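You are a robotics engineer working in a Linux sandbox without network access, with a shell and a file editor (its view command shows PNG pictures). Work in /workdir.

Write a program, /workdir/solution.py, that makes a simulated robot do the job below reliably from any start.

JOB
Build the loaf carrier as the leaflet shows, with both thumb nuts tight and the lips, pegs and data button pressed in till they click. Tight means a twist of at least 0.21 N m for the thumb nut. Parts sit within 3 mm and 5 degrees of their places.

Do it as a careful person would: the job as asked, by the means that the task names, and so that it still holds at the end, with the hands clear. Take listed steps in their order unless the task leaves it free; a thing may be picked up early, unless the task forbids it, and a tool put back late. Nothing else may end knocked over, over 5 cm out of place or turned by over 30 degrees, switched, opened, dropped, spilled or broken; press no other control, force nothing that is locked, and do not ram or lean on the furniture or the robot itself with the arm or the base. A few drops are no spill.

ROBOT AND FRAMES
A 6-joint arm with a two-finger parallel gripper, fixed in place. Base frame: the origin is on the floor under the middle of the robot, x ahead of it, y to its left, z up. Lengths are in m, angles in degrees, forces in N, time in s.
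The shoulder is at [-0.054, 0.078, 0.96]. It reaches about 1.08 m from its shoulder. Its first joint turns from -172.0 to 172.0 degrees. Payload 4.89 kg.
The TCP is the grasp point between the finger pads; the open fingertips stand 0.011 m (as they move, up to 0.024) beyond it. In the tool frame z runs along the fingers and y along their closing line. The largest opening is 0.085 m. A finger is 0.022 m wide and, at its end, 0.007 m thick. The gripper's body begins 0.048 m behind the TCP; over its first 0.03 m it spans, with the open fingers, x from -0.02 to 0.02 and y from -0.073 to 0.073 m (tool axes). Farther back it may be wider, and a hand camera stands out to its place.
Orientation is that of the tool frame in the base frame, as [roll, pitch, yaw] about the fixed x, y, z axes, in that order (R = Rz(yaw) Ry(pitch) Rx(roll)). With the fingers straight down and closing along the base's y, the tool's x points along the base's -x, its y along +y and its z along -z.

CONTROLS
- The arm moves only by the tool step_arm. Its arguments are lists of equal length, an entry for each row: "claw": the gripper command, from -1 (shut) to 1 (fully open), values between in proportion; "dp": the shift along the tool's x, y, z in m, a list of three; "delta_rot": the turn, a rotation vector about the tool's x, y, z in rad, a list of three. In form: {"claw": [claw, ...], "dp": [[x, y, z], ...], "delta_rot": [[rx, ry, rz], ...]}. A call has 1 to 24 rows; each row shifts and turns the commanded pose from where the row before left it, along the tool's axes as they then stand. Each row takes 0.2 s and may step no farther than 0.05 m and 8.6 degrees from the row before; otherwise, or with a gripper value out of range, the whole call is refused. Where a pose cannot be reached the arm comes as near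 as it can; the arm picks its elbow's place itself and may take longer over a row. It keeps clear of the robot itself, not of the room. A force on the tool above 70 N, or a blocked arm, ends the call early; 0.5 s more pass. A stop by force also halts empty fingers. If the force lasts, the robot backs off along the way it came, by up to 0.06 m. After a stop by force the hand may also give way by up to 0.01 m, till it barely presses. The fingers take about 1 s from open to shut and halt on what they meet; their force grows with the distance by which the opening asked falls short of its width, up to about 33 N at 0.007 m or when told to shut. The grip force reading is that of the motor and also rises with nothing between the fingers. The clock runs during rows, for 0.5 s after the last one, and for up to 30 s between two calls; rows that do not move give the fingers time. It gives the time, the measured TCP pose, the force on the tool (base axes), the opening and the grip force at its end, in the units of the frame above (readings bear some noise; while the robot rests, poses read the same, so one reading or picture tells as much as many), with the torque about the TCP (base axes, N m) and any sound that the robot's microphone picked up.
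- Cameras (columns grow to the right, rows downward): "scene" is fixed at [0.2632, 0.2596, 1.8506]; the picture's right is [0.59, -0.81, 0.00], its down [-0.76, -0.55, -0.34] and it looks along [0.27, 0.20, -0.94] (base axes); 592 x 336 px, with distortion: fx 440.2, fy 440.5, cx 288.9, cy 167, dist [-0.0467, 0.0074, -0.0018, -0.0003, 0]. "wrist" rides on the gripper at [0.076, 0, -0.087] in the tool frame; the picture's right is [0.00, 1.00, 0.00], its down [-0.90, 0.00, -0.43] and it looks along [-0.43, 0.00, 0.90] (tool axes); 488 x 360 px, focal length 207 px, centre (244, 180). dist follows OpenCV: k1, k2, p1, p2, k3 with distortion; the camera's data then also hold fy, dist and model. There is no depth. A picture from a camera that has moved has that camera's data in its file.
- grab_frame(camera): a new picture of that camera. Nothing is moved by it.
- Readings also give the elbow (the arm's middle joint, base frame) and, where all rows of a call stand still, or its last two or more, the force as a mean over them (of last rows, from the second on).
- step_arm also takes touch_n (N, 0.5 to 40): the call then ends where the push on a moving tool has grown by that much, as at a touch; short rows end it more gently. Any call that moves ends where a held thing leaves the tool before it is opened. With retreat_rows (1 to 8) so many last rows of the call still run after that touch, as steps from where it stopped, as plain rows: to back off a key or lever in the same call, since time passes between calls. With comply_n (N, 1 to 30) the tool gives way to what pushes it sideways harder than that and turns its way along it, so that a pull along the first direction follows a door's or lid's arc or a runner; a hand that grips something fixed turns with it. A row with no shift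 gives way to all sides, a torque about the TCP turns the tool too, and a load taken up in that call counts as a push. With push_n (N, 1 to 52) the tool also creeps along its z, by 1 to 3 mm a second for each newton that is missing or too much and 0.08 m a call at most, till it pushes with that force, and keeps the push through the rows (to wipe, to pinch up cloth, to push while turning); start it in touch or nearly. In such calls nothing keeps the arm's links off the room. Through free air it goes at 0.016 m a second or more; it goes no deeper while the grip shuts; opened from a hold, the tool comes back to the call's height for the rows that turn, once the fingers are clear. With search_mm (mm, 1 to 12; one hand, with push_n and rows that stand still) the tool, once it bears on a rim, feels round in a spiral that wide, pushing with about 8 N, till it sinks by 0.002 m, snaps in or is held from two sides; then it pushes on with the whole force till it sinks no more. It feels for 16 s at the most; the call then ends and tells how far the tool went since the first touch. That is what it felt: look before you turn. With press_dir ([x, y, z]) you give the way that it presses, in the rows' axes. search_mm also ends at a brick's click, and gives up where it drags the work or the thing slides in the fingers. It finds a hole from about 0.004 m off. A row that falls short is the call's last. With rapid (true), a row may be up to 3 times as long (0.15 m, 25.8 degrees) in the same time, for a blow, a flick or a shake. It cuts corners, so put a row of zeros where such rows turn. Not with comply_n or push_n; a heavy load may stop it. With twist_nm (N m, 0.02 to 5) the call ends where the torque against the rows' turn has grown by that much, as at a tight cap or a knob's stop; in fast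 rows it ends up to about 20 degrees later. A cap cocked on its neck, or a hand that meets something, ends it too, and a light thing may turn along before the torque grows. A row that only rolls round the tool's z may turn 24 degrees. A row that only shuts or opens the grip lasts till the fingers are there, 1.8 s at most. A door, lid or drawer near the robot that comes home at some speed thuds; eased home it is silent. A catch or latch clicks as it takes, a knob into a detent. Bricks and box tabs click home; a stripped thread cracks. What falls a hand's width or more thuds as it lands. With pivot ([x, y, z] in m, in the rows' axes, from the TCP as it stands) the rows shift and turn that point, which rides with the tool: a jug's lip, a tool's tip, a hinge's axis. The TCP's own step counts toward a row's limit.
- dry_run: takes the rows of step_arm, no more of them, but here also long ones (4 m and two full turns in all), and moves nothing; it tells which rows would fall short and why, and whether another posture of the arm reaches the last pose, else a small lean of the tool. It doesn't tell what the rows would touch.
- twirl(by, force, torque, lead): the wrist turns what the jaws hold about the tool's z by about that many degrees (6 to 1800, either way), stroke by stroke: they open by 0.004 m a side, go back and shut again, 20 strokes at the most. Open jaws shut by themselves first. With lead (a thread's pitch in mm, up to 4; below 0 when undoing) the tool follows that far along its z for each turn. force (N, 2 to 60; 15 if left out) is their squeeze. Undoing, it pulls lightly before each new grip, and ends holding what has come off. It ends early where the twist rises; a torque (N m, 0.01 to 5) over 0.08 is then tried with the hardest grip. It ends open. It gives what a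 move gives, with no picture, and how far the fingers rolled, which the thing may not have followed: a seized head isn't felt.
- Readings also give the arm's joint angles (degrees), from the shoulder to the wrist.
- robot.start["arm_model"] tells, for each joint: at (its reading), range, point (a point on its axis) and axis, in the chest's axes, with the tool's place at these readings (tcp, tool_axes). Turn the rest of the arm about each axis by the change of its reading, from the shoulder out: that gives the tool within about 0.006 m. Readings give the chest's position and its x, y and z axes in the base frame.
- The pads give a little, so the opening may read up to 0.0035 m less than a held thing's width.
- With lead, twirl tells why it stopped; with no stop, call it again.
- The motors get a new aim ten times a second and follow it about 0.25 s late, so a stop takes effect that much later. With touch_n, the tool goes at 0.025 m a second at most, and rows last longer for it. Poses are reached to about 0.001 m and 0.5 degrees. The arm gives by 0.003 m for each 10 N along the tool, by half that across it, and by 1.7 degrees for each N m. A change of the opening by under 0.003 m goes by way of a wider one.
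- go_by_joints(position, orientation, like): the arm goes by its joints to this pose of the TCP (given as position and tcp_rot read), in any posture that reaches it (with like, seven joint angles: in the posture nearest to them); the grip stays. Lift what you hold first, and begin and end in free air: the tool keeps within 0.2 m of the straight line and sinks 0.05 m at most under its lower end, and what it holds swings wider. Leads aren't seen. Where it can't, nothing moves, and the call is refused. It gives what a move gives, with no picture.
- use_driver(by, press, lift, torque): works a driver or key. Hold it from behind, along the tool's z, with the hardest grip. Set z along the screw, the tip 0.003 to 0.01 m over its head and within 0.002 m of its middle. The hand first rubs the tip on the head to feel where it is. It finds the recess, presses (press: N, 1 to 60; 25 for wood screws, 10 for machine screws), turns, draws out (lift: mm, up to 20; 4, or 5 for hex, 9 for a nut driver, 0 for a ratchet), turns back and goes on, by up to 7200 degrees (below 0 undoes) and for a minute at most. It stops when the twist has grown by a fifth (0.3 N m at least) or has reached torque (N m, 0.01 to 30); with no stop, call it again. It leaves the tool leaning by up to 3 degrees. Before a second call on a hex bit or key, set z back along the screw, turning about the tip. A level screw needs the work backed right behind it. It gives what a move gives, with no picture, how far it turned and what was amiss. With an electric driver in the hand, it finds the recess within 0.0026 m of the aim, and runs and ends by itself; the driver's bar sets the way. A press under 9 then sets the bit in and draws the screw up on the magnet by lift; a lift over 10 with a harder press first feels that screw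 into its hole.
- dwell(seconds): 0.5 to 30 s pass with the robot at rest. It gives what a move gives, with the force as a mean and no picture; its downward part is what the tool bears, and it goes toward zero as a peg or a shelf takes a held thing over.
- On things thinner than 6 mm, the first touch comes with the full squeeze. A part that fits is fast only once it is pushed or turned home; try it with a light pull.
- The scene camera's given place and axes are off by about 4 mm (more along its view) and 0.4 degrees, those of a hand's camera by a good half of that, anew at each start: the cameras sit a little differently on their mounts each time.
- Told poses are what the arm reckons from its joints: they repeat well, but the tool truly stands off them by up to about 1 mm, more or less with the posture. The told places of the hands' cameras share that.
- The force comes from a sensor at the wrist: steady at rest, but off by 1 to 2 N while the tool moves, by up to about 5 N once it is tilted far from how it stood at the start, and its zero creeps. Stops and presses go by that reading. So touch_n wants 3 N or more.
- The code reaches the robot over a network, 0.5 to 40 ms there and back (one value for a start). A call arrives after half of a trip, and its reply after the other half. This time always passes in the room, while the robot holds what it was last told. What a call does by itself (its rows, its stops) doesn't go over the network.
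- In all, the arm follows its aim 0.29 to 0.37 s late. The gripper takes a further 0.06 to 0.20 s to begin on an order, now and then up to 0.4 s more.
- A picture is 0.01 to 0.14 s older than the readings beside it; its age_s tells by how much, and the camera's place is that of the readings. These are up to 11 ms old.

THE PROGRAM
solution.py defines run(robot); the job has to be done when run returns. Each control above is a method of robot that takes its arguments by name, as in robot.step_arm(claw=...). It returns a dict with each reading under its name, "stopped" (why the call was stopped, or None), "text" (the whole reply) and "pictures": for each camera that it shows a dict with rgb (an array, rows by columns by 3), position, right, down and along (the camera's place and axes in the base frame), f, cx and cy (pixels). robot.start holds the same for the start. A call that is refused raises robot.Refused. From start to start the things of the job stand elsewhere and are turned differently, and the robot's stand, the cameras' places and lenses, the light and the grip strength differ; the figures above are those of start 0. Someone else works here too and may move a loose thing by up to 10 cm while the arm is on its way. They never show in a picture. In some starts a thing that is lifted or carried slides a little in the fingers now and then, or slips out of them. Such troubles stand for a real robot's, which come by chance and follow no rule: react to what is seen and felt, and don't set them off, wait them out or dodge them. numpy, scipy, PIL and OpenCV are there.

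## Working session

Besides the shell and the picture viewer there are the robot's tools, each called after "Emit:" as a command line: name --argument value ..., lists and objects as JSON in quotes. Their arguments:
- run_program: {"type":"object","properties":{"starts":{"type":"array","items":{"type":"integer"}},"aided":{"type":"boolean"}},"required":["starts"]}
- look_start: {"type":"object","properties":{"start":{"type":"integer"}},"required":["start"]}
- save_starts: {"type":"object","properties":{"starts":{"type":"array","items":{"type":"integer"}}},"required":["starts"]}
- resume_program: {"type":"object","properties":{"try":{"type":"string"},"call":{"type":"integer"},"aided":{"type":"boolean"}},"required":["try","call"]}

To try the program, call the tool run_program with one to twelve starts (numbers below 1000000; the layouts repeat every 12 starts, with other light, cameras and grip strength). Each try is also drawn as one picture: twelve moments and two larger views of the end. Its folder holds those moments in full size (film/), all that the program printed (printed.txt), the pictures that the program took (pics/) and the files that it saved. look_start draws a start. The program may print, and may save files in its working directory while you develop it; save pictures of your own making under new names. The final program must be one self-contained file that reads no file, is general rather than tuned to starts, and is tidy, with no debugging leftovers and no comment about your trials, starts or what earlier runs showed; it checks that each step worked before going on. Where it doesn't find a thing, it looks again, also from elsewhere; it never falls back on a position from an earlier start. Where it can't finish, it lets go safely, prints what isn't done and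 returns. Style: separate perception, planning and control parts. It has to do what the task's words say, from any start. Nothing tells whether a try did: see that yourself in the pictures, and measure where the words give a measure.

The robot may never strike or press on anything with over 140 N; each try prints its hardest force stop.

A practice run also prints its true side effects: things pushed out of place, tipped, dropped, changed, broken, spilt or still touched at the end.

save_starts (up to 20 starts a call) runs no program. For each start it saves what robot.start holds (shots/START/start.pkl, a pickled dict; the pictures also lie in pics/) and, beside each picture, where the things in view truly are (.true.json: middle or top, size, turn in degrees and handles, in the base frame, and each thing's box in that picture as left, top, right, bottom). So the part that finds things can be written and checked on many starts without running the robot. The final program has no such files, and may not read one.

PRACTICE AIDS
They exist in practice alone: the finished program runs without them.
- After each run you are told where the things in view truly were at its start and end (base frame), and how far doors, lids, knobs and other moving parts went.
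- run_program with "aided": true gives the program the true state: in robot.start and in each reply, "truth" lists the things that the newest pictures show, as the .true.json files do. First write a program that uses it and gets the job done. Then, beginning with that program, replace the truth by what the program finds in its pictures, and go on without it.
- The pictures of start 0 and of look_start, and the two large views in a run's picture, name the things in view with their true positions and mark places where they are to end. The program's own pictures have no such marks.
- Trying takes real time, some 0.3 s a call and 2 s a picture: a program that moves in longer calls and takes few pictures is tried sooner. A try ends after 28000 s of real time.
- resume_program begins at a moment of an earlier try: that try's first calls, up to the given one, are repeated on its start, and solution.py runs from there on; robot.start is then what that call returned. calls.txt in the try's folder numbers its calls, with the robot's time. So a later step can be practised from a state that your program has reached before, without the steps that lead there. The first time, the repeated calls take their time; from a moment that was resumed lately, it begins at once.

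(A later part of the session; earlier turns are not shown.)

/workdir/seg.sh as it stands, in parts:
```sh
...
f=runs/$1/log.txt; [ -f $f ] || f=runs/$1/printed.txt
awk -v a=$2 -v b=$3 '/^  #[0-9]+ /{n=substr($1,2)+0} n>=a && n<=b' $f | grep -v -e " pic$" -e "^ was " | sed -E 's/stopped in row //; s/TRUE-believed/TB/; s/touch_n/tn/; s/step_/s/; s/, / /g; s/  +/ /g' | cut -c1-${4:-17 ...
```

View /workdir/runs/032_start217/film.png

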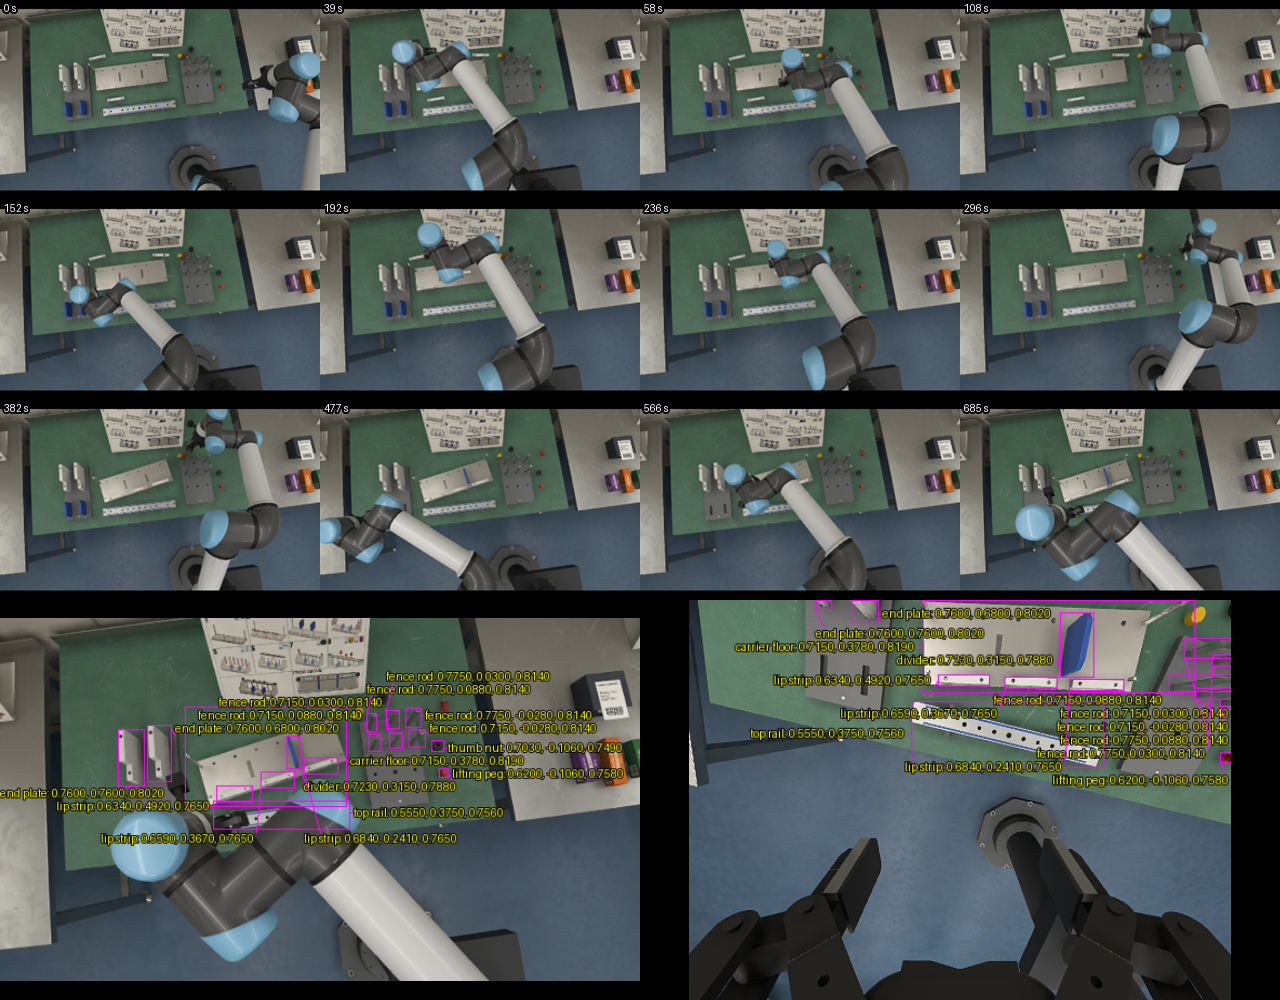

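```bash
cd /workdir; cat src/50_reach.py; cat src/70_arm.py
```

```text
# ======================================================================
# Planning, part 1: what the arm can reach and where it can pass
# ======================================================================

class Chain:
    """Closed-form kinematics of the arm, in the elbow-up posture that it starts in."""

    ELBOW_FOLD = 150.0      # folded further, or with the wrist nearer the column than ...
    COLUMN_ROOM = 0.13      # ... this, the arm meets itself

    def __init__(self, start):
        model = start['arm_model']
        real = [i for i, axis in enumerate(model['axis']) if any(axis)]
        points, axes = np.array(model['point'])[real], unit(np.array(model['axis'])[real])
        across = lambda d: np.linalg.norm(d - (d @ axes[1]) * axes[1])
        self.base = points[0] + start['chest position']
        self.upper, self.fore = across(points[2] - points[1]), across(points[3] - points[2])
        self.offset = (points[4] - points[0]) @ axes[1]
        self.wrist = (points[4] - points[5]) @ axes[4]
        self.hand = (model['tcp'] - points[4]) @ axes[5]
        limits = np.array(model['range'])[real] + (4.0, -4.0)
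        limits[2, 1], limits[4] = self.ELBOW_FOLD, (20.0, 160.0)
        self.limits = np.radians(limits)

    @staticmethod
    def _plane(q1):
        """The unit vectors along and across the arm's plane."""
        c, s = np.cos(q1), np.sin(q1)
        return np.stack([c, s, 0 * c], -1), np.stack([-s, c, 0 * c], -1)

    def joints(self, poses):
        """Joint angles for tool poses, and the reach to spare (negative: not reachable)."""
        poses = np.reshape(poses, (-1, 4, 4))
        dot = lambda a, b: (a * b).sum(axis=1)
        x, z = poses[:, :3, 0], poses[:, :3, 2]
        centre = poses[:, :3, 3] - self.hand * z - self.base
        radius = np.maximum(np.hypot(centre[:, 0], centre[:, 1]), self.offset)
        q1 = np.arctan2(centre[:, 1], centre[:, 0]) - np.arcsin(self.offset / radius)
        u, v = self._plane(q1)
        n = unit(np.cross(z, v))
        out, up = dot(centre - self.wrist * n, u), (centre - self.wrist * n)[:, 2]
        far = np.hypot(out, up)
        q3 = np.arccos(np.clip((far ** 2 - self.upper ** 2 - self.fore ** 2)
                               / (2 * self.upper * self.fore), -1, 1))
        q2 = np.arctan2(out, up) - np.arctan2(self.fore * np.sin(q3),
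                                              self.upper + self.fore * np.cos(q3))
        q4 = wrap(q2 + q3 - np.arctan2(dot(n, u), n[:, 2]), 2 * np.pi) + np.pi / 2
        q5 = np.arccos(np.clip(dot(z, v), -1, 1))
        q6 = np.arctan2(-dot(x, np.cross(z, n)), -dot(x, n))
        q = np.stack([q1, q2, q3, q4, q5, q6], 1)
        inside = (q > self.limits[:, 0]) & (q < self.limits[:, 1])
        inside[:, 2] = q3 < self.limits[2, 1]
        fine = inside.all(axis=1) & (out > self.COLUMN_ROOM)
        return q, np.where(fine, self.upper + self.fore - far, -1.0)

    def spare(self, poses):
        return self.joints(poses)[1]

    def _links(self, q):
        u, v = self._plane(q[:, 0])
        way = lambda a: np.sin(a)[:, None] * u + np.cos(a)[:, None] * Z
        pitch = q[:, 1] + q[:, 2] - q[:, 3] + np.pi / 2
        elbow = self.base + self.upper * way(q[:, 1])
        end = elbow + self.fore * way(q[:, 1] + q[:, 2])
        z = np.sin(q[:, 4:5]) * way(pitch + np.pi / 2) + np.cos(q[:, 4:5]) * v
        return elbow, end, v, way(pitch), z

    def poses(self, q):
        _, end, v, n, z = self._links(q)
        x = -np.cos(q[:, 5:]) * n - np.sin(q[:, 5:]) * np.cross(z, n)
        T = np.tile(np.eye(4), (len(q), 1, 1))
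        T[:, :3, :3] = np.stack([x, np.cross(z, x), z], 2)
        T[:, :3, 3] = end + self.offset * v + self.wrist * n + self.hand * z
        return T

    BALL = 0.052

    def balls(self, q):
        """Centres of balls that cover the forearm and the wrist."""
        elbow, end, v, n, z = self._links(q)
        centre = end + self.offset * v + self.wrist * n
        chain = [elbow + s * (end - elbow) for s in np.linspace(0.3, 1, 7)]
        chain += [end + s * v for s in (-0.02, 0.05, 0.1, 0.15)]
        chain += [centre + s * n for s in (-0.125, -0.05, 0.02)]
        chain += [centre + s * z for s in (-0.025, 0.03, 0.07)]
        return np.stack(chain, 1)


class Cloud:
    """Points on a moving body, in bundles so that the far ones are dismissed at once."""

    def __init__(self, points, cell=0.025):
        self.points = points
        self.label = np.unique(np.floor(points / cell), axis=0, return_inverse=True)[1].ravel()
        count = np.bincount(self.label)
        self.centres = np.stack([np.bincount(self.label, c) / count for c in points.T], 1)
        self.radii = np.zeros(len(count))
        np.maximum.at(self.radii, self.label,
                      np.linalg.norm(points - self.centres[self.label], axis=1))
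        self.middle = points.mean(axis=0)
        self.size = np.linalg.norm(points - self.middle, axis=1).max()

    def clearance(self, T, solids, enough):
        """The least distance to the solids with the body at T, capped at `enough`."""
        solids = solids.near(apply(T, self.middle), self.size + enough)
        close = solids.distances(apply(T, self.centres)) - self.radii < enough
        if not close.any():
            return enough
        points = apply(T, self.points[close.any(axis=0)[self.label]])
        return min(enough, solids.subset(close.any(axis=1)).distance(points).min())


@lru_cache(maxsize=64)
def _hand_cloud(opening):
    fingers = finger_solids(opening)
    slim = fingers.frames[:, 2, 3] > fingertip_z(opening) - 0.03
    return Cloud(np.vstack([fingers.subset(slim).skin(0.004), fingers.subset(~slim).skin(0.007),
                            PALM.skin(0.009), CAMERA_BODY.skin(0.007)]))


def hand_cloud(opening):
    return _hand_cloud(round(float(opening), 3))


@lru_cache(maxsize=None)
def part_cloud(kind):
    return Cloud(SHAPES[kind].skin)


LEAST_SPARE = 0.004


class Space:
    """The free space for the hand, with a given opening and load, among some things."""

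    def __init__(self, chain, things, opening, load=None):
        self.chain, self.hand, self.load = chain, hand_cloud(opening), load
        self.solids = Solids.join([BENCH] + [t.solids() for t in things if t is not load])

    def opened(self, opening):
        other = copy.copy(self)
        other.hand = hand_cloud(opening)
        return other

    def clearance(self, tool, enough, with_load=True):
        q, spare = self.chain.joints(tool)
        if spare[0] < 0:
            return -1.0
        arm = self.solids.distance(self.chain.balls(q)[0]).min() - self.chain.BALL
        least = min(arm, self.hand.clearance(tool, self.solids, enough))
        if self.load is not None and with_load:
            cloud = part_cloud(self.load.kind)
            least = min(least, cloud.clearance(tool @ self.load.grip, self.solids, enough))
        return least

    def passes(self, path, wanted):
        order = np.argsort((np.arange(len(path)) + 4) % 8, kind='stable')
        return all(self.clearance(path[i], wanted + 1e-4) >= wanted for i in order)

    @staticmethod
    def line(start, goal, step=0.008):
        distance, angle = gap(start, goal)
        count = int(max(distance / step, angle / 3, 1)) + 1
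        return [blend(start, goal, s) for s in np.linspace(0, 1, count + 1)[1:]]

    def arc(self, start, goal):
        """The way on which all joints turn evenly."""
        (a, b), _ = self.chain.joints([start, goal])
        count = int(max(np.abs(b - a) @ (0.8, 0.6, 0.5, 0.3, 0.3, 0.2) / 0.012,
                        np.degrees(np.abs(b - a).max()) / 3)) + 2
        return list(self.chain.poses(a + np.linspace(0, 1, count + 1)[1:-1, None] * (b - a))) + [goal]

    def climb(self, tool, height=0.42, step=0.007):
        """Poses upward from a pose, each drawn in or out as far as the arm's reach asks."""
        inward = unit((self.chain.base - tool[:3, 3]) * (1, 1, 0))
        draws, path = np.r_[0:0.3:0.003, 0:-0.2:-0.003], [tool]
        least = min(0.012, self.chain.spare(tool)[0]) - 1e-6
        for rise in np.arange(step, height + step / 2, step):
            poses = np.tile(tool, (len(draws), 1, 1))
            poses[:, :3, 3] += rise * Z + draws[:, None] * inward
            poses = poses[self.chain.spare(poses) > least]
            if not len(poses) or gap(poses[0], path[-1])[0] > 0.04:
                break
            path.append(poses[0])
        return path

    def direct(self, start, goal):
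        """The way that turns the tool as the arc does, but keeps the TCP on a straight line."""
        arc = self.arc(start, goal)
        points = np.linspace(start[:3, 3], goal[:3, 3], len(arc) + 1)[1:]
        path = [pose(point, T[:3, :3]) for point, T in zip(points, arc)]
        return path if self.chain.spare(path).min() > LEAST_SPARE else arc

    def _margin(self, tool):
        """The room that is asked for on the way to or from a pose."""
        return float(min(0.005, self.clearance(tool, 0.006) - 0.001))

    def way_out(self, tool):
        """Poses that lead from a pose up into the open, stepping aside first if need be,
        each with the room round it."""
        asides = [-0.045 * tool[:3, 2]] + [r * turn(Z, a) @ X for r in (0.012, 0.03)
                                           for a in range(0, 360, 60)]
        margin, ways = self._margin(tool), []
        for path in itertools.chain([[]], (self.line(tool, shifted(tool, by)) for by in asides)):
            path = [tool] + path
            path += self.climb(path[-1])[1:]
            room = list(itertools.takewhile(margin.__le__, (self.clearance(T, 0.05) for T in path)))
            ways.append((path, room))
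            if len(room) == len(path) or max(room, default=0) > 0.04:
                break
        return max(ways, key=lambda way: max(way[1], default=0))

    def route(self, start, goal):
        """Poses from start to goal: up, across and down again, no higher than need be.
        None if there is no way."""
        distance, angle = gap(start, goal)
        if (distance < 0.07 and angle < 40
                and self.passes(self.line(start, goal), min(self._margin(start), self._margin(goal)))):
            return self.line(start, goal)
        (up, down), rooms = zip(self.way_out(start), self.way_out(goal))
        crossings = (self.direct, self.arc) if self.load else (self.arc,)
        for wanted, crossing in itertools.product((0.04, 0.025, 0.012), crossings):
            stops = [[i for i in range(0, len(room), 4) if room[i] >= wanted] for room in rooms]
            for i, j in sorted(itertools.product(*stops), key=sum):
                across = crossing(up[i], down[j])
                if self.passes(across, wanted):
                    return up[1:i + 1] + across + down[:j][::-1]
        return None


def facing(yaw, lean=0.0):
    """The tool's orientation with the fingers down and leaning toward `yaw`;
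    the camera rides on the opposite side."""
    return turn(Z, yaw) @ turn(Y, -lean) @ np.diag([-1.0, 1.0, -1.0])


# ======================================================================
# Control, part 1: the arm
# ======================================================================

class Trouble(Exception):
    """A step has not gone as planned; `where` is a point that is worth another look."""

    def __init__(self, what, where=None):
        super().__init__(what)
        self.where = where


class Impasse(Exception):
    """The job cannot be finished."""


class Arm:
    """Turns poses into rows, and keeps track of the pose that the arm has been told."""

    def __init__(self, robot):
        self.robot = robot
        self.heard = ''
        self.held = None            # the width of what the fingers should be holding
        self._read(robot.start)
        self.aim = self.tool
        self.order_opening(self.opening)

    def order_opening(self, opening):
        """Sets the opening that goes with the next rows."""
        self.claw = float(np.clip(2 * opening / FULL_OPENING - 1, -1, 1))

    def _read(self, reply):
        R = Rotation.from_euler('xyz', reply['tcp_rot'], degrees=True).as_matrix()
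        self.tool = pose(reply['position'], R)
        self.force, self.torque = np.array(reply['force']), np.array(reply['torque'])
        self.opening = reply['width']
        self.heard += f" {reply.get('heard', '')}"
        return reply.get('stopped') or ('out of reach' if 'out of reach' in reply['text'] else None)

    def _rows(self, poses):
        steps = np.array([difference(a, b) for a, b in zip([self.aim] + poses, poses)])
        return {'claw': [self.claw] * len(poses), 'dp': steps[:, :3].tolist(),
                'delta_rot': steps[:, 3:].tolist()}

    def _thinned(self, path, stride):
        """As few poses of a dense path as the rows allow, with a gentle start and end."""
        rows, last = [], self.aim
        for i, T in enumerate(path):
            to_go = gap(T, path[-1])[0]
            limit = min(stride, 0.012 * (len(rows) + 1), 0.012 + 0.5 * to_go)
            ahead = gap(last, path[i + 1]) if i + 1 < len(path) else (np.inf, np.inf)
            if ahead[0] > limit or ahead[1] > 8.4:
                rows.append(T)
                last = T
        return rows

    def run(self, poses, **options):
        """Runs one row per pose. Returns why the arm stopped early, or None."""
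        for i in range(0, len(poses), 24):
            chunk = poses[i:i + 24]
            stop = self._read(self.robot.step_arm(**self._rows(chunk), **options))
            if stop and "on the row's line" in stop:
                way = chunk[-1][:3, 3] - self.aim[:3, 3]
                share = (self.tool[:3, 3] - self.aim[:3, 3]) @ way / max(way @ way, 1e-8)
                self.aim = blend(self.aim, chunk[-1], share)
            else:
                self.aim = self.tool if stop or 'push_n' in options else chunk[-1]
            if self.held and self.opening < self.held - 0.003:
                raise Trouble('a part has slipped in the fingers', self.tool[:3, 3])
            if stop:
                return stop
        return None

    def follow(self, path):
        rows = self._thinned(path, 0.045)
        return self.run(rows + rows[-1:] * 2)

    def straight(self, goal, step=0.01, rest=0, **options):
        distance, angle = gap(self.aim, goal)
        count = int(max(distance / step, angle / 8)) + 1
        rows = [blend(self.aim, goal, s) for s in np.linspace(0, 1, count + 1)[1:]]
        return self.run(rows + rows[-1:] * rest, **options)

    def level_with(self, z):
        return shifted(self.aim, (z - self.aim[2, 3]) * Z)

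    def resync(self):
        """At rest in free air the tool stands where it has been told to."""
        distance, angle = gap(self.aim, self.tool)
        if distance > 0.002 or angle > 1.0:
            self.aim = self.tool

    def settle(self, goal):
        """Goes to a pose close by and corrects the aim once, as the joints stick a little."""
        self.straight(goal, rest=1)
        distance, angle = gap(self.tool, goal)
        if distance > 0.0005 or angle > 0.25:
            self.straight(nudged(self.aim, 0.8 * difference(self.tool, goal)), rest=1)

    def search(self):
        """Feels round in a spiral, pushing straight down, till the held part sinks."""
        self.run([self.aim] * 2, push_n=3, search_mm=4, press_dir=(-self.aim[2, :3]).tolist())

    def set_opening(self, opening):
        self.held = None
        self.order_opening(opening)
        self.run([self.aim])

    def twirl(self, degrees, torque):
        """Turns a nut. Tells whether the twist has risen to the torque."""
        stop = self._read(self.robot.twirl(by=degrees, lead=PITCH * np.sign(degrees), torque=torque))
        self.aim = self.tool
        self.order_opening(self.opening)
        return bool(stop) and 'rose to the torque' in stop
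```

```bash
cd /workdir; for r in runs/03[12]_start*/ runs/023_start*/ runs/021_start*/; do grep -B1 "Setback: a part has slipped" $r/log.txt | grep "left the tool" | sed -E 's/stopped in row //; s/F\[.*w/w/; s/: the held.*one//' | sed "s|^|$r|"; done | cut -c1-150
```

```text
runs/031_start207/  #77 t161 step_17  [659.5 229.8 816.4] [179.8, 0.0, -88.7] w the measured one heard=thud
runs/031_start207/  #116 t242 step_23  [840.6  18.3 874.2] [179.9, -20.3, 89.9] w the measured one heard=thud
runs/031_start211/  #92 t174 step_21  [830.   77.9 797.3] [180.0, 0.2, -179.9] w the measured one heard=thud
runs/031_start211/  #117 t222 step_17  [549.3 545.5 903. ] [179.7, -0.2, 179.7] w the measured one 
runs/031_start211/  #406 t878 step_24  [784.   79.1 878.1] [-178.7, 9.4, -177.3] w the measured one heard=thud
runs/032_start217/  #83 t187 step_18  [695.  420.6 837.2] [179.9, -7.5, -89.6] w the measured one heard=thud
runs/032_start217/  #231 t452 step_24  [622.8 659.4 945.2] [-177.2, -7.0, -52.9] w the measured one heard=thud
runs/032_start221/  #139 t274 step_24  [508.8 760.8 900.9] [-176.9, -10.3, -27.7] w the measured one 
runs/032_start221/  #329 t607 step_15  [605.1 439.5 959.1] [179.8, -0.5, -87.3] w the measured one 
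runs/032_start221/  #384 t721 step_17  [688.8 450.  984.4] [-179.5, -4.6, -115.4] w the measured one 
runs/023_start17/  #123 t232 step_24  [546.5 685.5 903.4] [-178.5, -4.4, -71.5] w the measured one heard=thud
runs/023_start19/  #319 t552 step_23  [712.9 121.4 983.8] [-179.6, 0.0, -176.4] w the measured one 
runs/023_start22/  #118 t222 step_24  [483.3 731.2 930.7] [-178.6, -3.5, -43.8] w the measured one 
runs/023_start22/  #251 t469 step_20  [ 642.9  132.8 1055.1] [-179.6, -0.2, 176.9] w the measured one 
runs/023_start22/  #483 t1157 step_2  [476.9 146.9 813.1] [-179.8, 44.6, 150.1] w the measured one 
runs/021_start13/  #501 t1165 step_24  [ 815.6 -189.4  984.3] [179.9, -44.8, 89.9] w the measured one heard=thud, thud
```

```bash
cd /workdir; cat rp.py; echo ------; cat t38.py; echo ------; cat t33.py; echo -----; cat t29.py; tail -12 devrun.py
```

```text
# replay helpers for logged runs
from dv import *
import pickle,re,os,sys
def nums(s): return np.array(re.findall(r'-?\d+\.?\d*',s),float)
def mk(p,e): return pose(p/1000,Rotation.from_euler('xyz',e,True).as_matrix())
class Run:
    def __init__(s,name):
        s.name=name; s.L=open(f'runs/{name}/log.txt').read().split('\n'); s.st=pickle.load(open(f'runs/{name}/states.pkl','rb'))
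        files=sorted(glob.glob(f'runs/{name}/pics/*_wrist.png'),key=lambda f:int(os.path.basename(f).split('_')[0]))[1:]
        s.pics={}; w=85.3; k=0
        for i,l in enumerate(s.L):
            m=re.search(r' w(\d+\.\d)',l)
            if m and l.startswith('  #'): w=float(m.group(1))
            if l.endswith(' pic') and k<len(files): s.pics[int(l.split()[0][1:])]=(i,files[k],w/1000); k+=1
        s.first=s.st[min(s.st)]; s.mount=Mount(); s.mount.error=s.first['mount']
    def view(s,n):
        i,f,w=s.pics[n]; v=View(load_cam(f),None,w,s.mount); v.tool=v.told@inverse(s.first['seat']); return v
    def eyes(s,n):
        st=s.st[max(k for k in s.st if k<=n)]; sc=Scene(bench=st['bench'])
        for k,T,pl,fa in st['things']:
            t=Thing(k,T); t.place,t.fast=pl,fa; sc.things.append(t)
        e=Eyes.__new__(Eyes); e.scene=sc; e.mount=s.mount; e.palette=Palette.__new__(Palette); e.palette.bench=st['palette']; return e
    def hovers(s):
        for n,(i,f,w) in s.pics.items():
            if i+3<len(s.L) and s.L[i+2].startswith(' hand ') and s.L[i+3].startswith(' floor'):
                m=re.match(r' hand slid=\w+ (.*)\(hand\) \[(.*?)\] \[(.*?)\]',s.L[i+2]); kind=m.group(1); G=mk(nums(m.group(2)),nums(m.group(3)))
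                m=re.match(r' floor \S+ floor \[(.*?)\] \[(.*?)\]',s.L[i+3]); F=mk(nums(m.group(1)),nums(m.group(2)))
                lefts=[]
                for l in s.L[i+4:i+40]:
                    if l.startswith(' left'): lefts.append(float(l.split()[1]))
                    if 'SEARCH' in l: lefts.append('S')
                    if l.endswith('pic'): break
                yield n,kind,G,F,lefts
def parse_thing(l):
    m=re.search(r'(lip|divider|end plate|rod|rail|nut|peg|button|floor)(\(hand\))? \[(.*?)\] \[(.*?)\]',l)
    t=Thing(m.group(1),mk(nums(m.group(3)),nums(m.group(4))))
    if m.group(2): t.grip=t.T
    return t
CM=np.array([(0,0,0),(0,160,0),(255,255,255),(150,150,150),(60,60,60),(0,0,255),(0,255,255),(255,0,0),(255,0,255),(0,128,255)],np.uint8)
------
# planner at a dumped state: t38.py run call kind
from rp import *
import time
start=pickle.load(open(sorted(glob.glob('shots/*/start.pkl'))[0],'rb'))
def state(name,n):
    R=Run(name); e=R.eyes(n); sc=e.scene
    P=Planner(Chain(start),sc.things); return R,e,sc,P,Strategy(P,sc)
def show(t): return '%s %s tilt %.0f yaw %.0f'%(t.kind,(t.middle*1000).round(),tilt(t.T),heading(t.T[:3,0]))
if __name__=='__main__':
    R,e,sc,P,S=state(sys.argv[1],int(sys.argv[2])); kind=sys.argv[3]
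    print('floor',show(sc.floor))
    for t in sc.loose(kind):
        t0=time.time(); ok=[(h,p) for h in HOLDS[kind] for p in [P.pick(t,h,np.inf,SKEWS)] if p]
        print(show(t),'rank',rank(t),'picks',len(ok),[(round(h.lean),round(h.cost+p.cost,1)) for h,p in ok[:8]],'%.0fs'%(time.time()-t0))
    t0=time.time(); m=S.toward_carrier(kind); print(m and (show(m.thing),m.cost,m.hold.lean,m.site.base and m.site.base.kind),'%.0fs'%(time.time()-t0))
------
# replay of reviews after drops: t33.py kind run ...
from rp import *
import time
def reviews(R):
    for i,l in enumerate(R.L):
        if l.startswith('== DROPPED') or 'held thing left' in l:
            kind=next(parse_thing(x).kind for x in R.L[i::-1] if 'CARRY' in x)
            j=next((k for k in range(i,len(R.L)) if R.L[k].startswith(' found') or 'CARRY' in R.L[k]),None)
            if j is None: continue
            ns=[n for n,(li,f,w) in R.pics.items() if i<li<j]
            if ns and R.L[j].startswith(' found'): yield kind,ns,i,j
def setup(R,kind,ns,i,j):
    e=R.eyes(ns[0]); sc=e.scene
    c=parse_thing(next(x for x in R.L[i::-1] if 'CARRY' in x))
    if sc.loose(kind): sc.things.remove(min(sc.loose(kind),key=lambda t:np.linalg.norm(t.p-c.p)))
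    if R.name<'023': sc.things[:]=[t for t in sc.things if not(t.kind=='rod' and tilt(t.T)>80)]
    for x in R.L[i:j]:
        if x.startswith(' floor'): sc.set_floor(parse_thing(x[7:]).T)
    return e,[R.view(n) for n in ns]
if __name__=='__main__':
    ims=[]
    for spec in sys.argv[2:]:
        R=Run(spec)
        for kind,ns,i,j in reviews(R):
            if sys.argv[1] not in('all',kind) and not(sys.argv[1]=='other' and kind!='rod'): continue
            e,V=setup(R,kind,ns,i,j); t0=time.time()
            f=Finder(e.palette,V,e.scene.things); out=f.parts(kind,max(e.scene.missing(kind),1),e.scene.bench)
            print(spec[-2:],ns[0],kind,'%.1fs'%(time.time()-t0),' | '.join('%s t%.0f m%.2f'%((t.middle*1000).round(),tilt(t.T),t.match) for t in out),'   WAS',re.sub(r' +',' ',R.L[j][7:90]))
            v=nearest_views(V,out[0].middle,1)[0] if out else V[-3]
            im=overlay(v,out,e.scene.things,scale=1)
            for a,b in f.left(v).lines: cv2.line(im,tuple(a.astype(int)),tuple(b.astype(int)),(0,0,255),1)
            ims.append(im)
    if sys.argv[1]=="other": pack(ims,W=1970)
-----
from rp import *
ims=[]
for spec in sys.argv[1:]:
    name,n=spec.split(':'); n=int(n); R=Run(name); n=min(k for k in R.pics if k>=n); v=R.view(n); e=R.eyes(n)
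    t=parse_thing(R.L[R.pics[n][0]+1]); o=[x for x in e.scene.things if not(x.kind==t.kind and np.linalg.norm(x.p-t.p)<0.02)]
    print(spec,show(t),'edges %.2f colours %.2f'%(sweep(t,[v],o,STAY),e.palette.agreement(t,[v],o)))
    ims+=[overlay(v,[t],o,scale=1),CM[e.palette.of(v)]]
pack(ims,W=1970)
        dump(j); return adv(j, kind)
    Job.advance = advance
    try:
        what(job)
    except Enough:
        print('Stopping: dev limit')
    except (Impasse, Trouble, robot.Refused) as trouble:
        print(f'Stopping: {trouble}.')
    except Exception:
        print(_tb.format_exc())
    job.finish()
    print('END t%.0f calls %d' % (R.t, R.n))
```

```bash
cd /workdir; cat src/20_parts.py | sed -n 1,251p
```

```text
# ======================================================================
# Parts: their shapes and their places on the carrier floor
# ======================================================================
# The floor's frame lies in the middle of its top face, x toward the fence, z up.

BENCH_Z = 0.74
PLATE = 0.016                       # thickness of the floor and of the racks
REST_HEIGHT = 0.012
FENCE_X, LIP_X, SLOT_X, DOWEL_X = 0.046, -0.057, -0.004, -0.044
END_Y, SLOT_Y, LIP_Y, PIN_Y = 0.196, 0.064, 0.128, 0.034
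ROD_YS = (0.16, 0.096, 0.032, -0.032, -0.096, -0.16)
RAIL_Z, RAIL_TOP, TIE_TOP = 0.116, 0.124, 0.141
PIN_HEIGHT, DOWEL_HEIGHT, TIP_LENGTH, STUB = 0.011, 0.016, 0.011, 0.007
NUT_BOSS, NUT_HEIGHT, ROD_RADIUS = 0.007, 0.019, 0.006
PITCH = 1.25                        # mm


def floor_shape():
    s = Shape().box((-0.066, -0.204, -PLATE), (0.066, 0.204, 0), 0.006)
    for y in ROD_YS:
        s.hole(FENCE_X, y, 0, 0.0042)
    for side in (-1, 1):
        s.loop([(SLOT_X + a * 0.0254, side * SLOT_Y + b * 0.0054, 0)
                for a, b in ((-1, -1), (1, -1), (1, 1), (-1, 1))])
        s.cylinder(FENCE_X, side * END_Y, 0, TIE_TOP, 0.004, rims=(False, True))
        s.cylinder(DOWEL_X, side * END_Y, 0, DOWEL_HEIGHT, 0.003, rims=(False, True))
        for y in (-LIP_Y, 0, LIP_Y):
            s.cylinder(LIP_X, y + side * PIN_Y, 0, PIN_HEIGHT, 0.0025, rims=(False, False))
    return s


def lip_shape():
    s = Shape().box((-0.007, -0.048, 0), (0.007, 0.048, 0.016))
    for y, z in itertools.product((-PIN_Y, PIN_Y), (0, 0.016)):
        s.hole(0, y, z, 0.0027)
    return s


def divider_shape():
    half = [(0.025, -0.011), (0.025, 0), (0.04, 0), (0.04, 0.062), (0.028, 0.074)]
    corners = half + [(-x, z) for x, z in reversed(half)]
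    s = Shape().prism([(x, -0.005, z) for x, z in corners], (0, 0.01, 0))
    s.block((-0.04, -0.005, 0), (0.04, 0.005, 0.062))
    s.block((-0.028, -0.005, -0.0), (0.028, 0.005, 0.074))
    s.block((-0.025, -0.005, -0.011), (0.025, 0.005, 0.001))
    for side in (-1, 1):
        s.solid(pose((side * 0.028, 0, 0.062), turn(Y, 45)), (0.00848, 0.005, 0.00848))
    return s


def end_plate_shape():
    corners = [(-0.066, 0), (0.066, 0), (0.066, 0.116), (-0.022, 0.116), (-0.022, 0.076),
               (-0.066, 0.076)]
    s = Shape().prism([(x, -0.008, z) for x, z in corners], (0, 0.016, 0))
    s.block((-0.066, -0.008, 0), (0.066, 0.008, 0.076))
    s.block((-0.022, -0.008, 0), (0.066, 0.008, 0.116))
    for z in (0, 0.116):
        s.hole(FENCE_X, 0, z, 0.0044)
    for z in (0, 0.076):
        s.hole(DOWEL_X, 0, z, 0.0034)
    return s


def rod_shape():
    s = Shape().cylinder(0, 0, 0, RAIL_Z, ROD_RADIUS)
    s.cylinder(0, 0, RAIL_Z, RAIL_Z + 0.007, 0.004, rims=(True, False))
    s.cylinder(0, 0, -0.007, 0, 0.004, rims=(False, True))
    for z in (-TIP_LENGTH, RAIL_Z + TIP_LENGTH):
        s.circle(0, 0, z, 0.002)
    return s.solid(pose((0, 0, RAIL_Z / 2)), (0.002, 0.002, RAIL_Z / 2 + TIP_LENGTH), True)


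def rail_shape():
    s = Shape().box((-0.02, -0.204, 0), (0.02, 0.204, 0.008), 0.006)
    holes = [(y, 0.00465) for y in ROD_YS + (-END_Y, END_Y)]
    for y, r in holes + [(-SLOT_Y, 0.00415), (SLOT_Y, 0.00415), (0, 0.00565)]:
        s.hole(0, y, 0.008, r)
    return s


def nut_shape():
    s = Shape().cylinder(0, 0, NUT_BOSS, NUT_HEIGHT, 0.0158)
    s.cylinder(0, 0, 0, NUT_BOSS + 0.001, 0.008, rims=(True, False))
    return s.hole(0, 0, NUT_HEIGHT, 0.0039).hole(0, 0, 0, 0.0039)


def peg_shape():
    s = Shape().cylinder(0, 0, -STUB, 0.001, 0.003, rims=(False, False))
    s.cylinder(0, 0, 0, 0.004, 0.01).cylinder(0, 0, 0.003, 0.015, 0.0064, rims=(False, False))
    s.cylinder(0, 0, 0.014, 0.025, 0.01).circle(0, 0, 0.028, 0.007)
    return s.solid(pose((0, 0, 0.0265)), (0.007, 0.007, 0.0015), True)


def button_shape():
    s = Shape().cylinder(0, 0, -STUB, 0.001, 0.0045, rims=(False, False))
    s.cylinder(0, 0, 0, 0.0143, 0.012).circle(0, 0, 0.016, 0.0105)
    return s.solid(pose((0, 0, 0.015)), (0.0105, 0.0105, 0.001), True)


def plate_rack_shape():
    return Shape().box((-0.152, -0.075, -PLATE), (0.152, 0.075, 0), 0.006)


def rod_rack_shape():
    s = Shape().box((-0.13, -0.082, -PLATE), (0.13, 0.082, 0), 0.006)
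    return s.hole(-0.03, -0.058, 0, 0.0042).hole(-0.03, 0, 0, 0.0057).hole(-0.03, 0.058, 0, 0.0042)


def rest_shape():
    s = Shape().block((-0.006, -0.125, -0.012), (0.006, 0.125, -0.004))
    for y in (-0.128, 0.128):
        s.box((-0.031, y - 0.005, -0.012), (0.031, y + 0.005, 0))
    return s


def leaflet_shape():
    """The leaflet leans back on a stand; the frame lies in the middle of its lower edge."""
    lean = turn(Y, 30)
    s = Shape().loop([lean @ (0, y, z) for y, z in
                      ((-0.21, 0), (0.21, 0), (0.21, 0.304), (-0.21, 0.304))], 0.01)
    s.solid(pose(lean @ (0.003, 0, 0.152), lean), (0.003, 0.214, 0.152))
    return s.block((0.008, -0.216, 0), (0.19, 0.216, 0.005))


SHAPES = {'floor': floor_shape(), 'lip': lip_shape(), 'divider': divider_shape(),
          'end plate': end_plate_shape(), 'rod': rod_shape(), 'rail': rail_shape(),
          'nut': nut_shape(), 'peg': peg_shape(), 'button': button_shape(),
          'plate rack': plate_rack_shape(), 'rod rack': rod_rack_shape(),
          'rest': rest_shape(), 'leaflet': leaflet_shape()}

BENCH = Shape().block((-1, -2, BENCH_Z - 0.5), (2, 2, BENCH_Z)).solids

STOCK = {'plate rack': [(kind, (x, y, z)) for kind, x, z in
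                        (('divider', -0.096, 0), ('end plate', 0.074, -0.012)) for y in (-0.04, 0.04)],
         'rod rack': [('rod', (x, y, 0)) for x in (0.045, 0.105) for y in (-0.058, 0, 0.058)]}
SLOTS = {'plate rack': STOCK['plate rack'] + [('end plate', (-0.078, 0, 0))],
         'rod rack': STOCK['rod rack'] + [('peg', (-0.03, -0.058, 0)), ('peg', (-0.03, 0.058, 0)),
                                          ('button', (-0.03, 0, 0))]}


def slot_solids(kind, T, depth):
    """Solids that fill the slots in the floor or in the plate rack to a depth; none for other kinds."""
    slots = {'floor': [('divider', p) for p in PLACES['divider']], 'plate rack': STOCK['plate rack']}
    slots = slots.get(kind, [])
    halves = [(0.028 if part == 'divider' else 0.069, 0.011, depth) for part, _ in slots]
    return Solids([T @ pose((x, y, 0)) for _, (x, y, _) in slots], halves, [False] * len(slots))


PLACES = {'lip': [(LIP_X, y, 0) for y in (LIP_Y, 0, -LIP_Y)],
          'divider': [(SLOT_X, y, 0) for y in (SLOT_Y, -SLOT_Y)],
          'end plate': [(0, y, 0) for y in (END_Y, -END_Y)],
          'rod': [(FENCE_X, y, 0) for y in ROD_YS],
          'rail': [(FENCE_X, 0, RAIL_Z)],
          'nut': [(FENCE_X, y, RAIL_TOP) for y in (END_Y, -END_Y)],
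          'button': [(FENCE_X, 0, RAIL_TOP)],
          'peg': [(FENCE_X, y, RAIL_TOP) for y in (SLOT_Y, -SLOT_Y)]}

ROD_HOLES = {'floor': PLACES['rod'], 'rod rack': [p for _, p in STOCK['rod rack']]}

# The height above its place at which a part first meets what it goes into or over.
ENTRY = {'lip': PIN_HEIGHT, 'divider': 0.011, 'end plate': TIE_TOP, 'rod': TIP_LENGTH,
         'rail': TIE_TOP - RAIL_Z, 'nut': TIE_TOP - RAIL_TOP, 'peg': STUB, 'button': STUB}

STUBBY = ('nut', 'peg', 'button')
ROUND = ('rod',) + STUBBY
SNAPS = ('lip', 'peg', 'button')

# The ways in which a part can rest, as the upward direction in its own frame. They are
# ranked by the number of quarter turns in the hand that it takes to set the part upright.
RESTS = {'lip': [(Z, 0), (Y, 1), (-Y, 1), (X, 2), (-Z, 2)],
         'divider': [(Z, 0), (Y, 1)],
         'end plate': [(Z, 0), (-X, 1), (Y, 2), (-Y, 2)],
         'rod': [(X, 1)],
         'rail': [(Z, 0)],
         'nut': [(Z, 0), (X, 1), (-X, 1), (-Z, 2)],
         'peg': [(Z, 0), (X, 1), (-X, 1), (-Z, 2)],
         'button': [(Z, 0), (X, 1), (-X, 1), (-Z, 2)]}
TURNED_OVER = pose((0, 0, 0.016), turn(X, 180))     # the motion that leaves a lip looking the same


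def resting(kind, up, point, yaw=0.0, level=BENCH_Z):
    """The pose of a part that rests on a level, with its middle over a point."""
    shape, R = SHAPES[kind], turn(Z, yaw) @ rotation_between(up, Z)
    middle = R @ shape.middle
    return pose((point[0] - middle[0], point[1] - middle[1], level - shape.extent(R)[0][2]), R)


# ---- the hand, in the tool frame --------------------------------------

FULL_OPENING = 0.085
CAMERA_AT = np.array([0.076, 0, -0.087])


def fingertip_z(opening):
    """How far the fingertips stand beyond the TCP; the linkage swings them on an arc."""
    return 0.011 + np.sqrt(0.0575 ** 2 - (opening / 2 - 0.0057) ** 2) - 0.044


def _bar(shape, a, b, half_x, half_thickness):
    """A flat link between two (y, z) points."""
    a, b = np.array((0, *a)), np.array((0, *b))
    along = unit(b - a)
    shape.solid(pose((a + b) / 2, np.stack([X, np.cross(along, X), along], 1)),
                (half_x, half_thickness, np.linalg.norm(b - a) / 2))


@lru_cache(maxsize=64)
def finger_solids(opening):
    s, tip, y = Shape(), fingertip_z(opening), opening / 2
    shut = 1 - opening / FULL_OPENING
    crank = (0.063 - 0.005 * shut ** 2, -0.088 + 0.024 * shut)
    for k in (-1, 1):
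        s.block((-0.011, k * y, tip - 0.0375), (0.011, k * (y + 0.0075), tip))
        s.block((-0.008, k * (y + 0.004), tip - 0.045), (0.008, k * (y + 0.0135), tip - 0.007))
        s.block((-0.014, k * (y + 0.002), tip - 0.055), (0.014, k * (y + 0.031), tip - 0.04))
        _bar(s, (k * 0.013, -0.077), (k * (y + 0.008), tip - 0.044), 0.02, 0.007)
        _bar(s, (k * crank[0], crank[1] - 0.004), (k * (y + 0.025), tip - 0.045), 0.014, 0.007)
        _bar(s, (k * 0.03, -0.083), (k * crank[0], crank[1]), 0.014, 0.008)
    return s.solids


def pads_shape():
    """The edges of the fully open pads that the hand's camera sees."""
    s = Shape()
    for k in (-1, 1):
        face, inner, outer = k * 0.0427, k * 0.044, k * 0.04923
        s.line((0.011, inner, -0.0265), (0.011, inner, 0.007), 0.005)
        s.line((0.011, outer, -0.0265), (0.011, outer, -0.003), 0.005)
        s.line((0.011, inner, -0.0265), (0.011, outer, -0.0265), 0.002)
        s.line((-0.011, face, -0.0265), (-0.011, face, 0.007), 0.005)
        s.line((-0.008, face, 0.011), (0.008, face, 0.011), 0.004)
    return s


def palm_solids():
    s = Shape().solid(pose((0, 0, -0.125)), (0.038, 0.038, 0.03), True)
    s.block((-0.031, -0.042, -0.1), (0.031, 0.042, -0.07))
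    s.block((-0.02, -0.028, -0.075), (0.02, 0.028, -0.047))
    s.block((-0.057, -0.022, -0.13), (-0.025, 0.022, -0.084))
    return s.solids


def camera_solids():
    R = turn(Y, -25.5)
    s = Shape().solid(pose((0.0825, 0, -0.1), R), (0.015, 0.022, 0.015))
    return s.solid(pose((0.058, 0, -0.114), R), (0.025, 0.012, 0.005)).solids


PADS, PALM, CAMERA_BODY = pads_shape(), palm_solids(), camera_solids()
```

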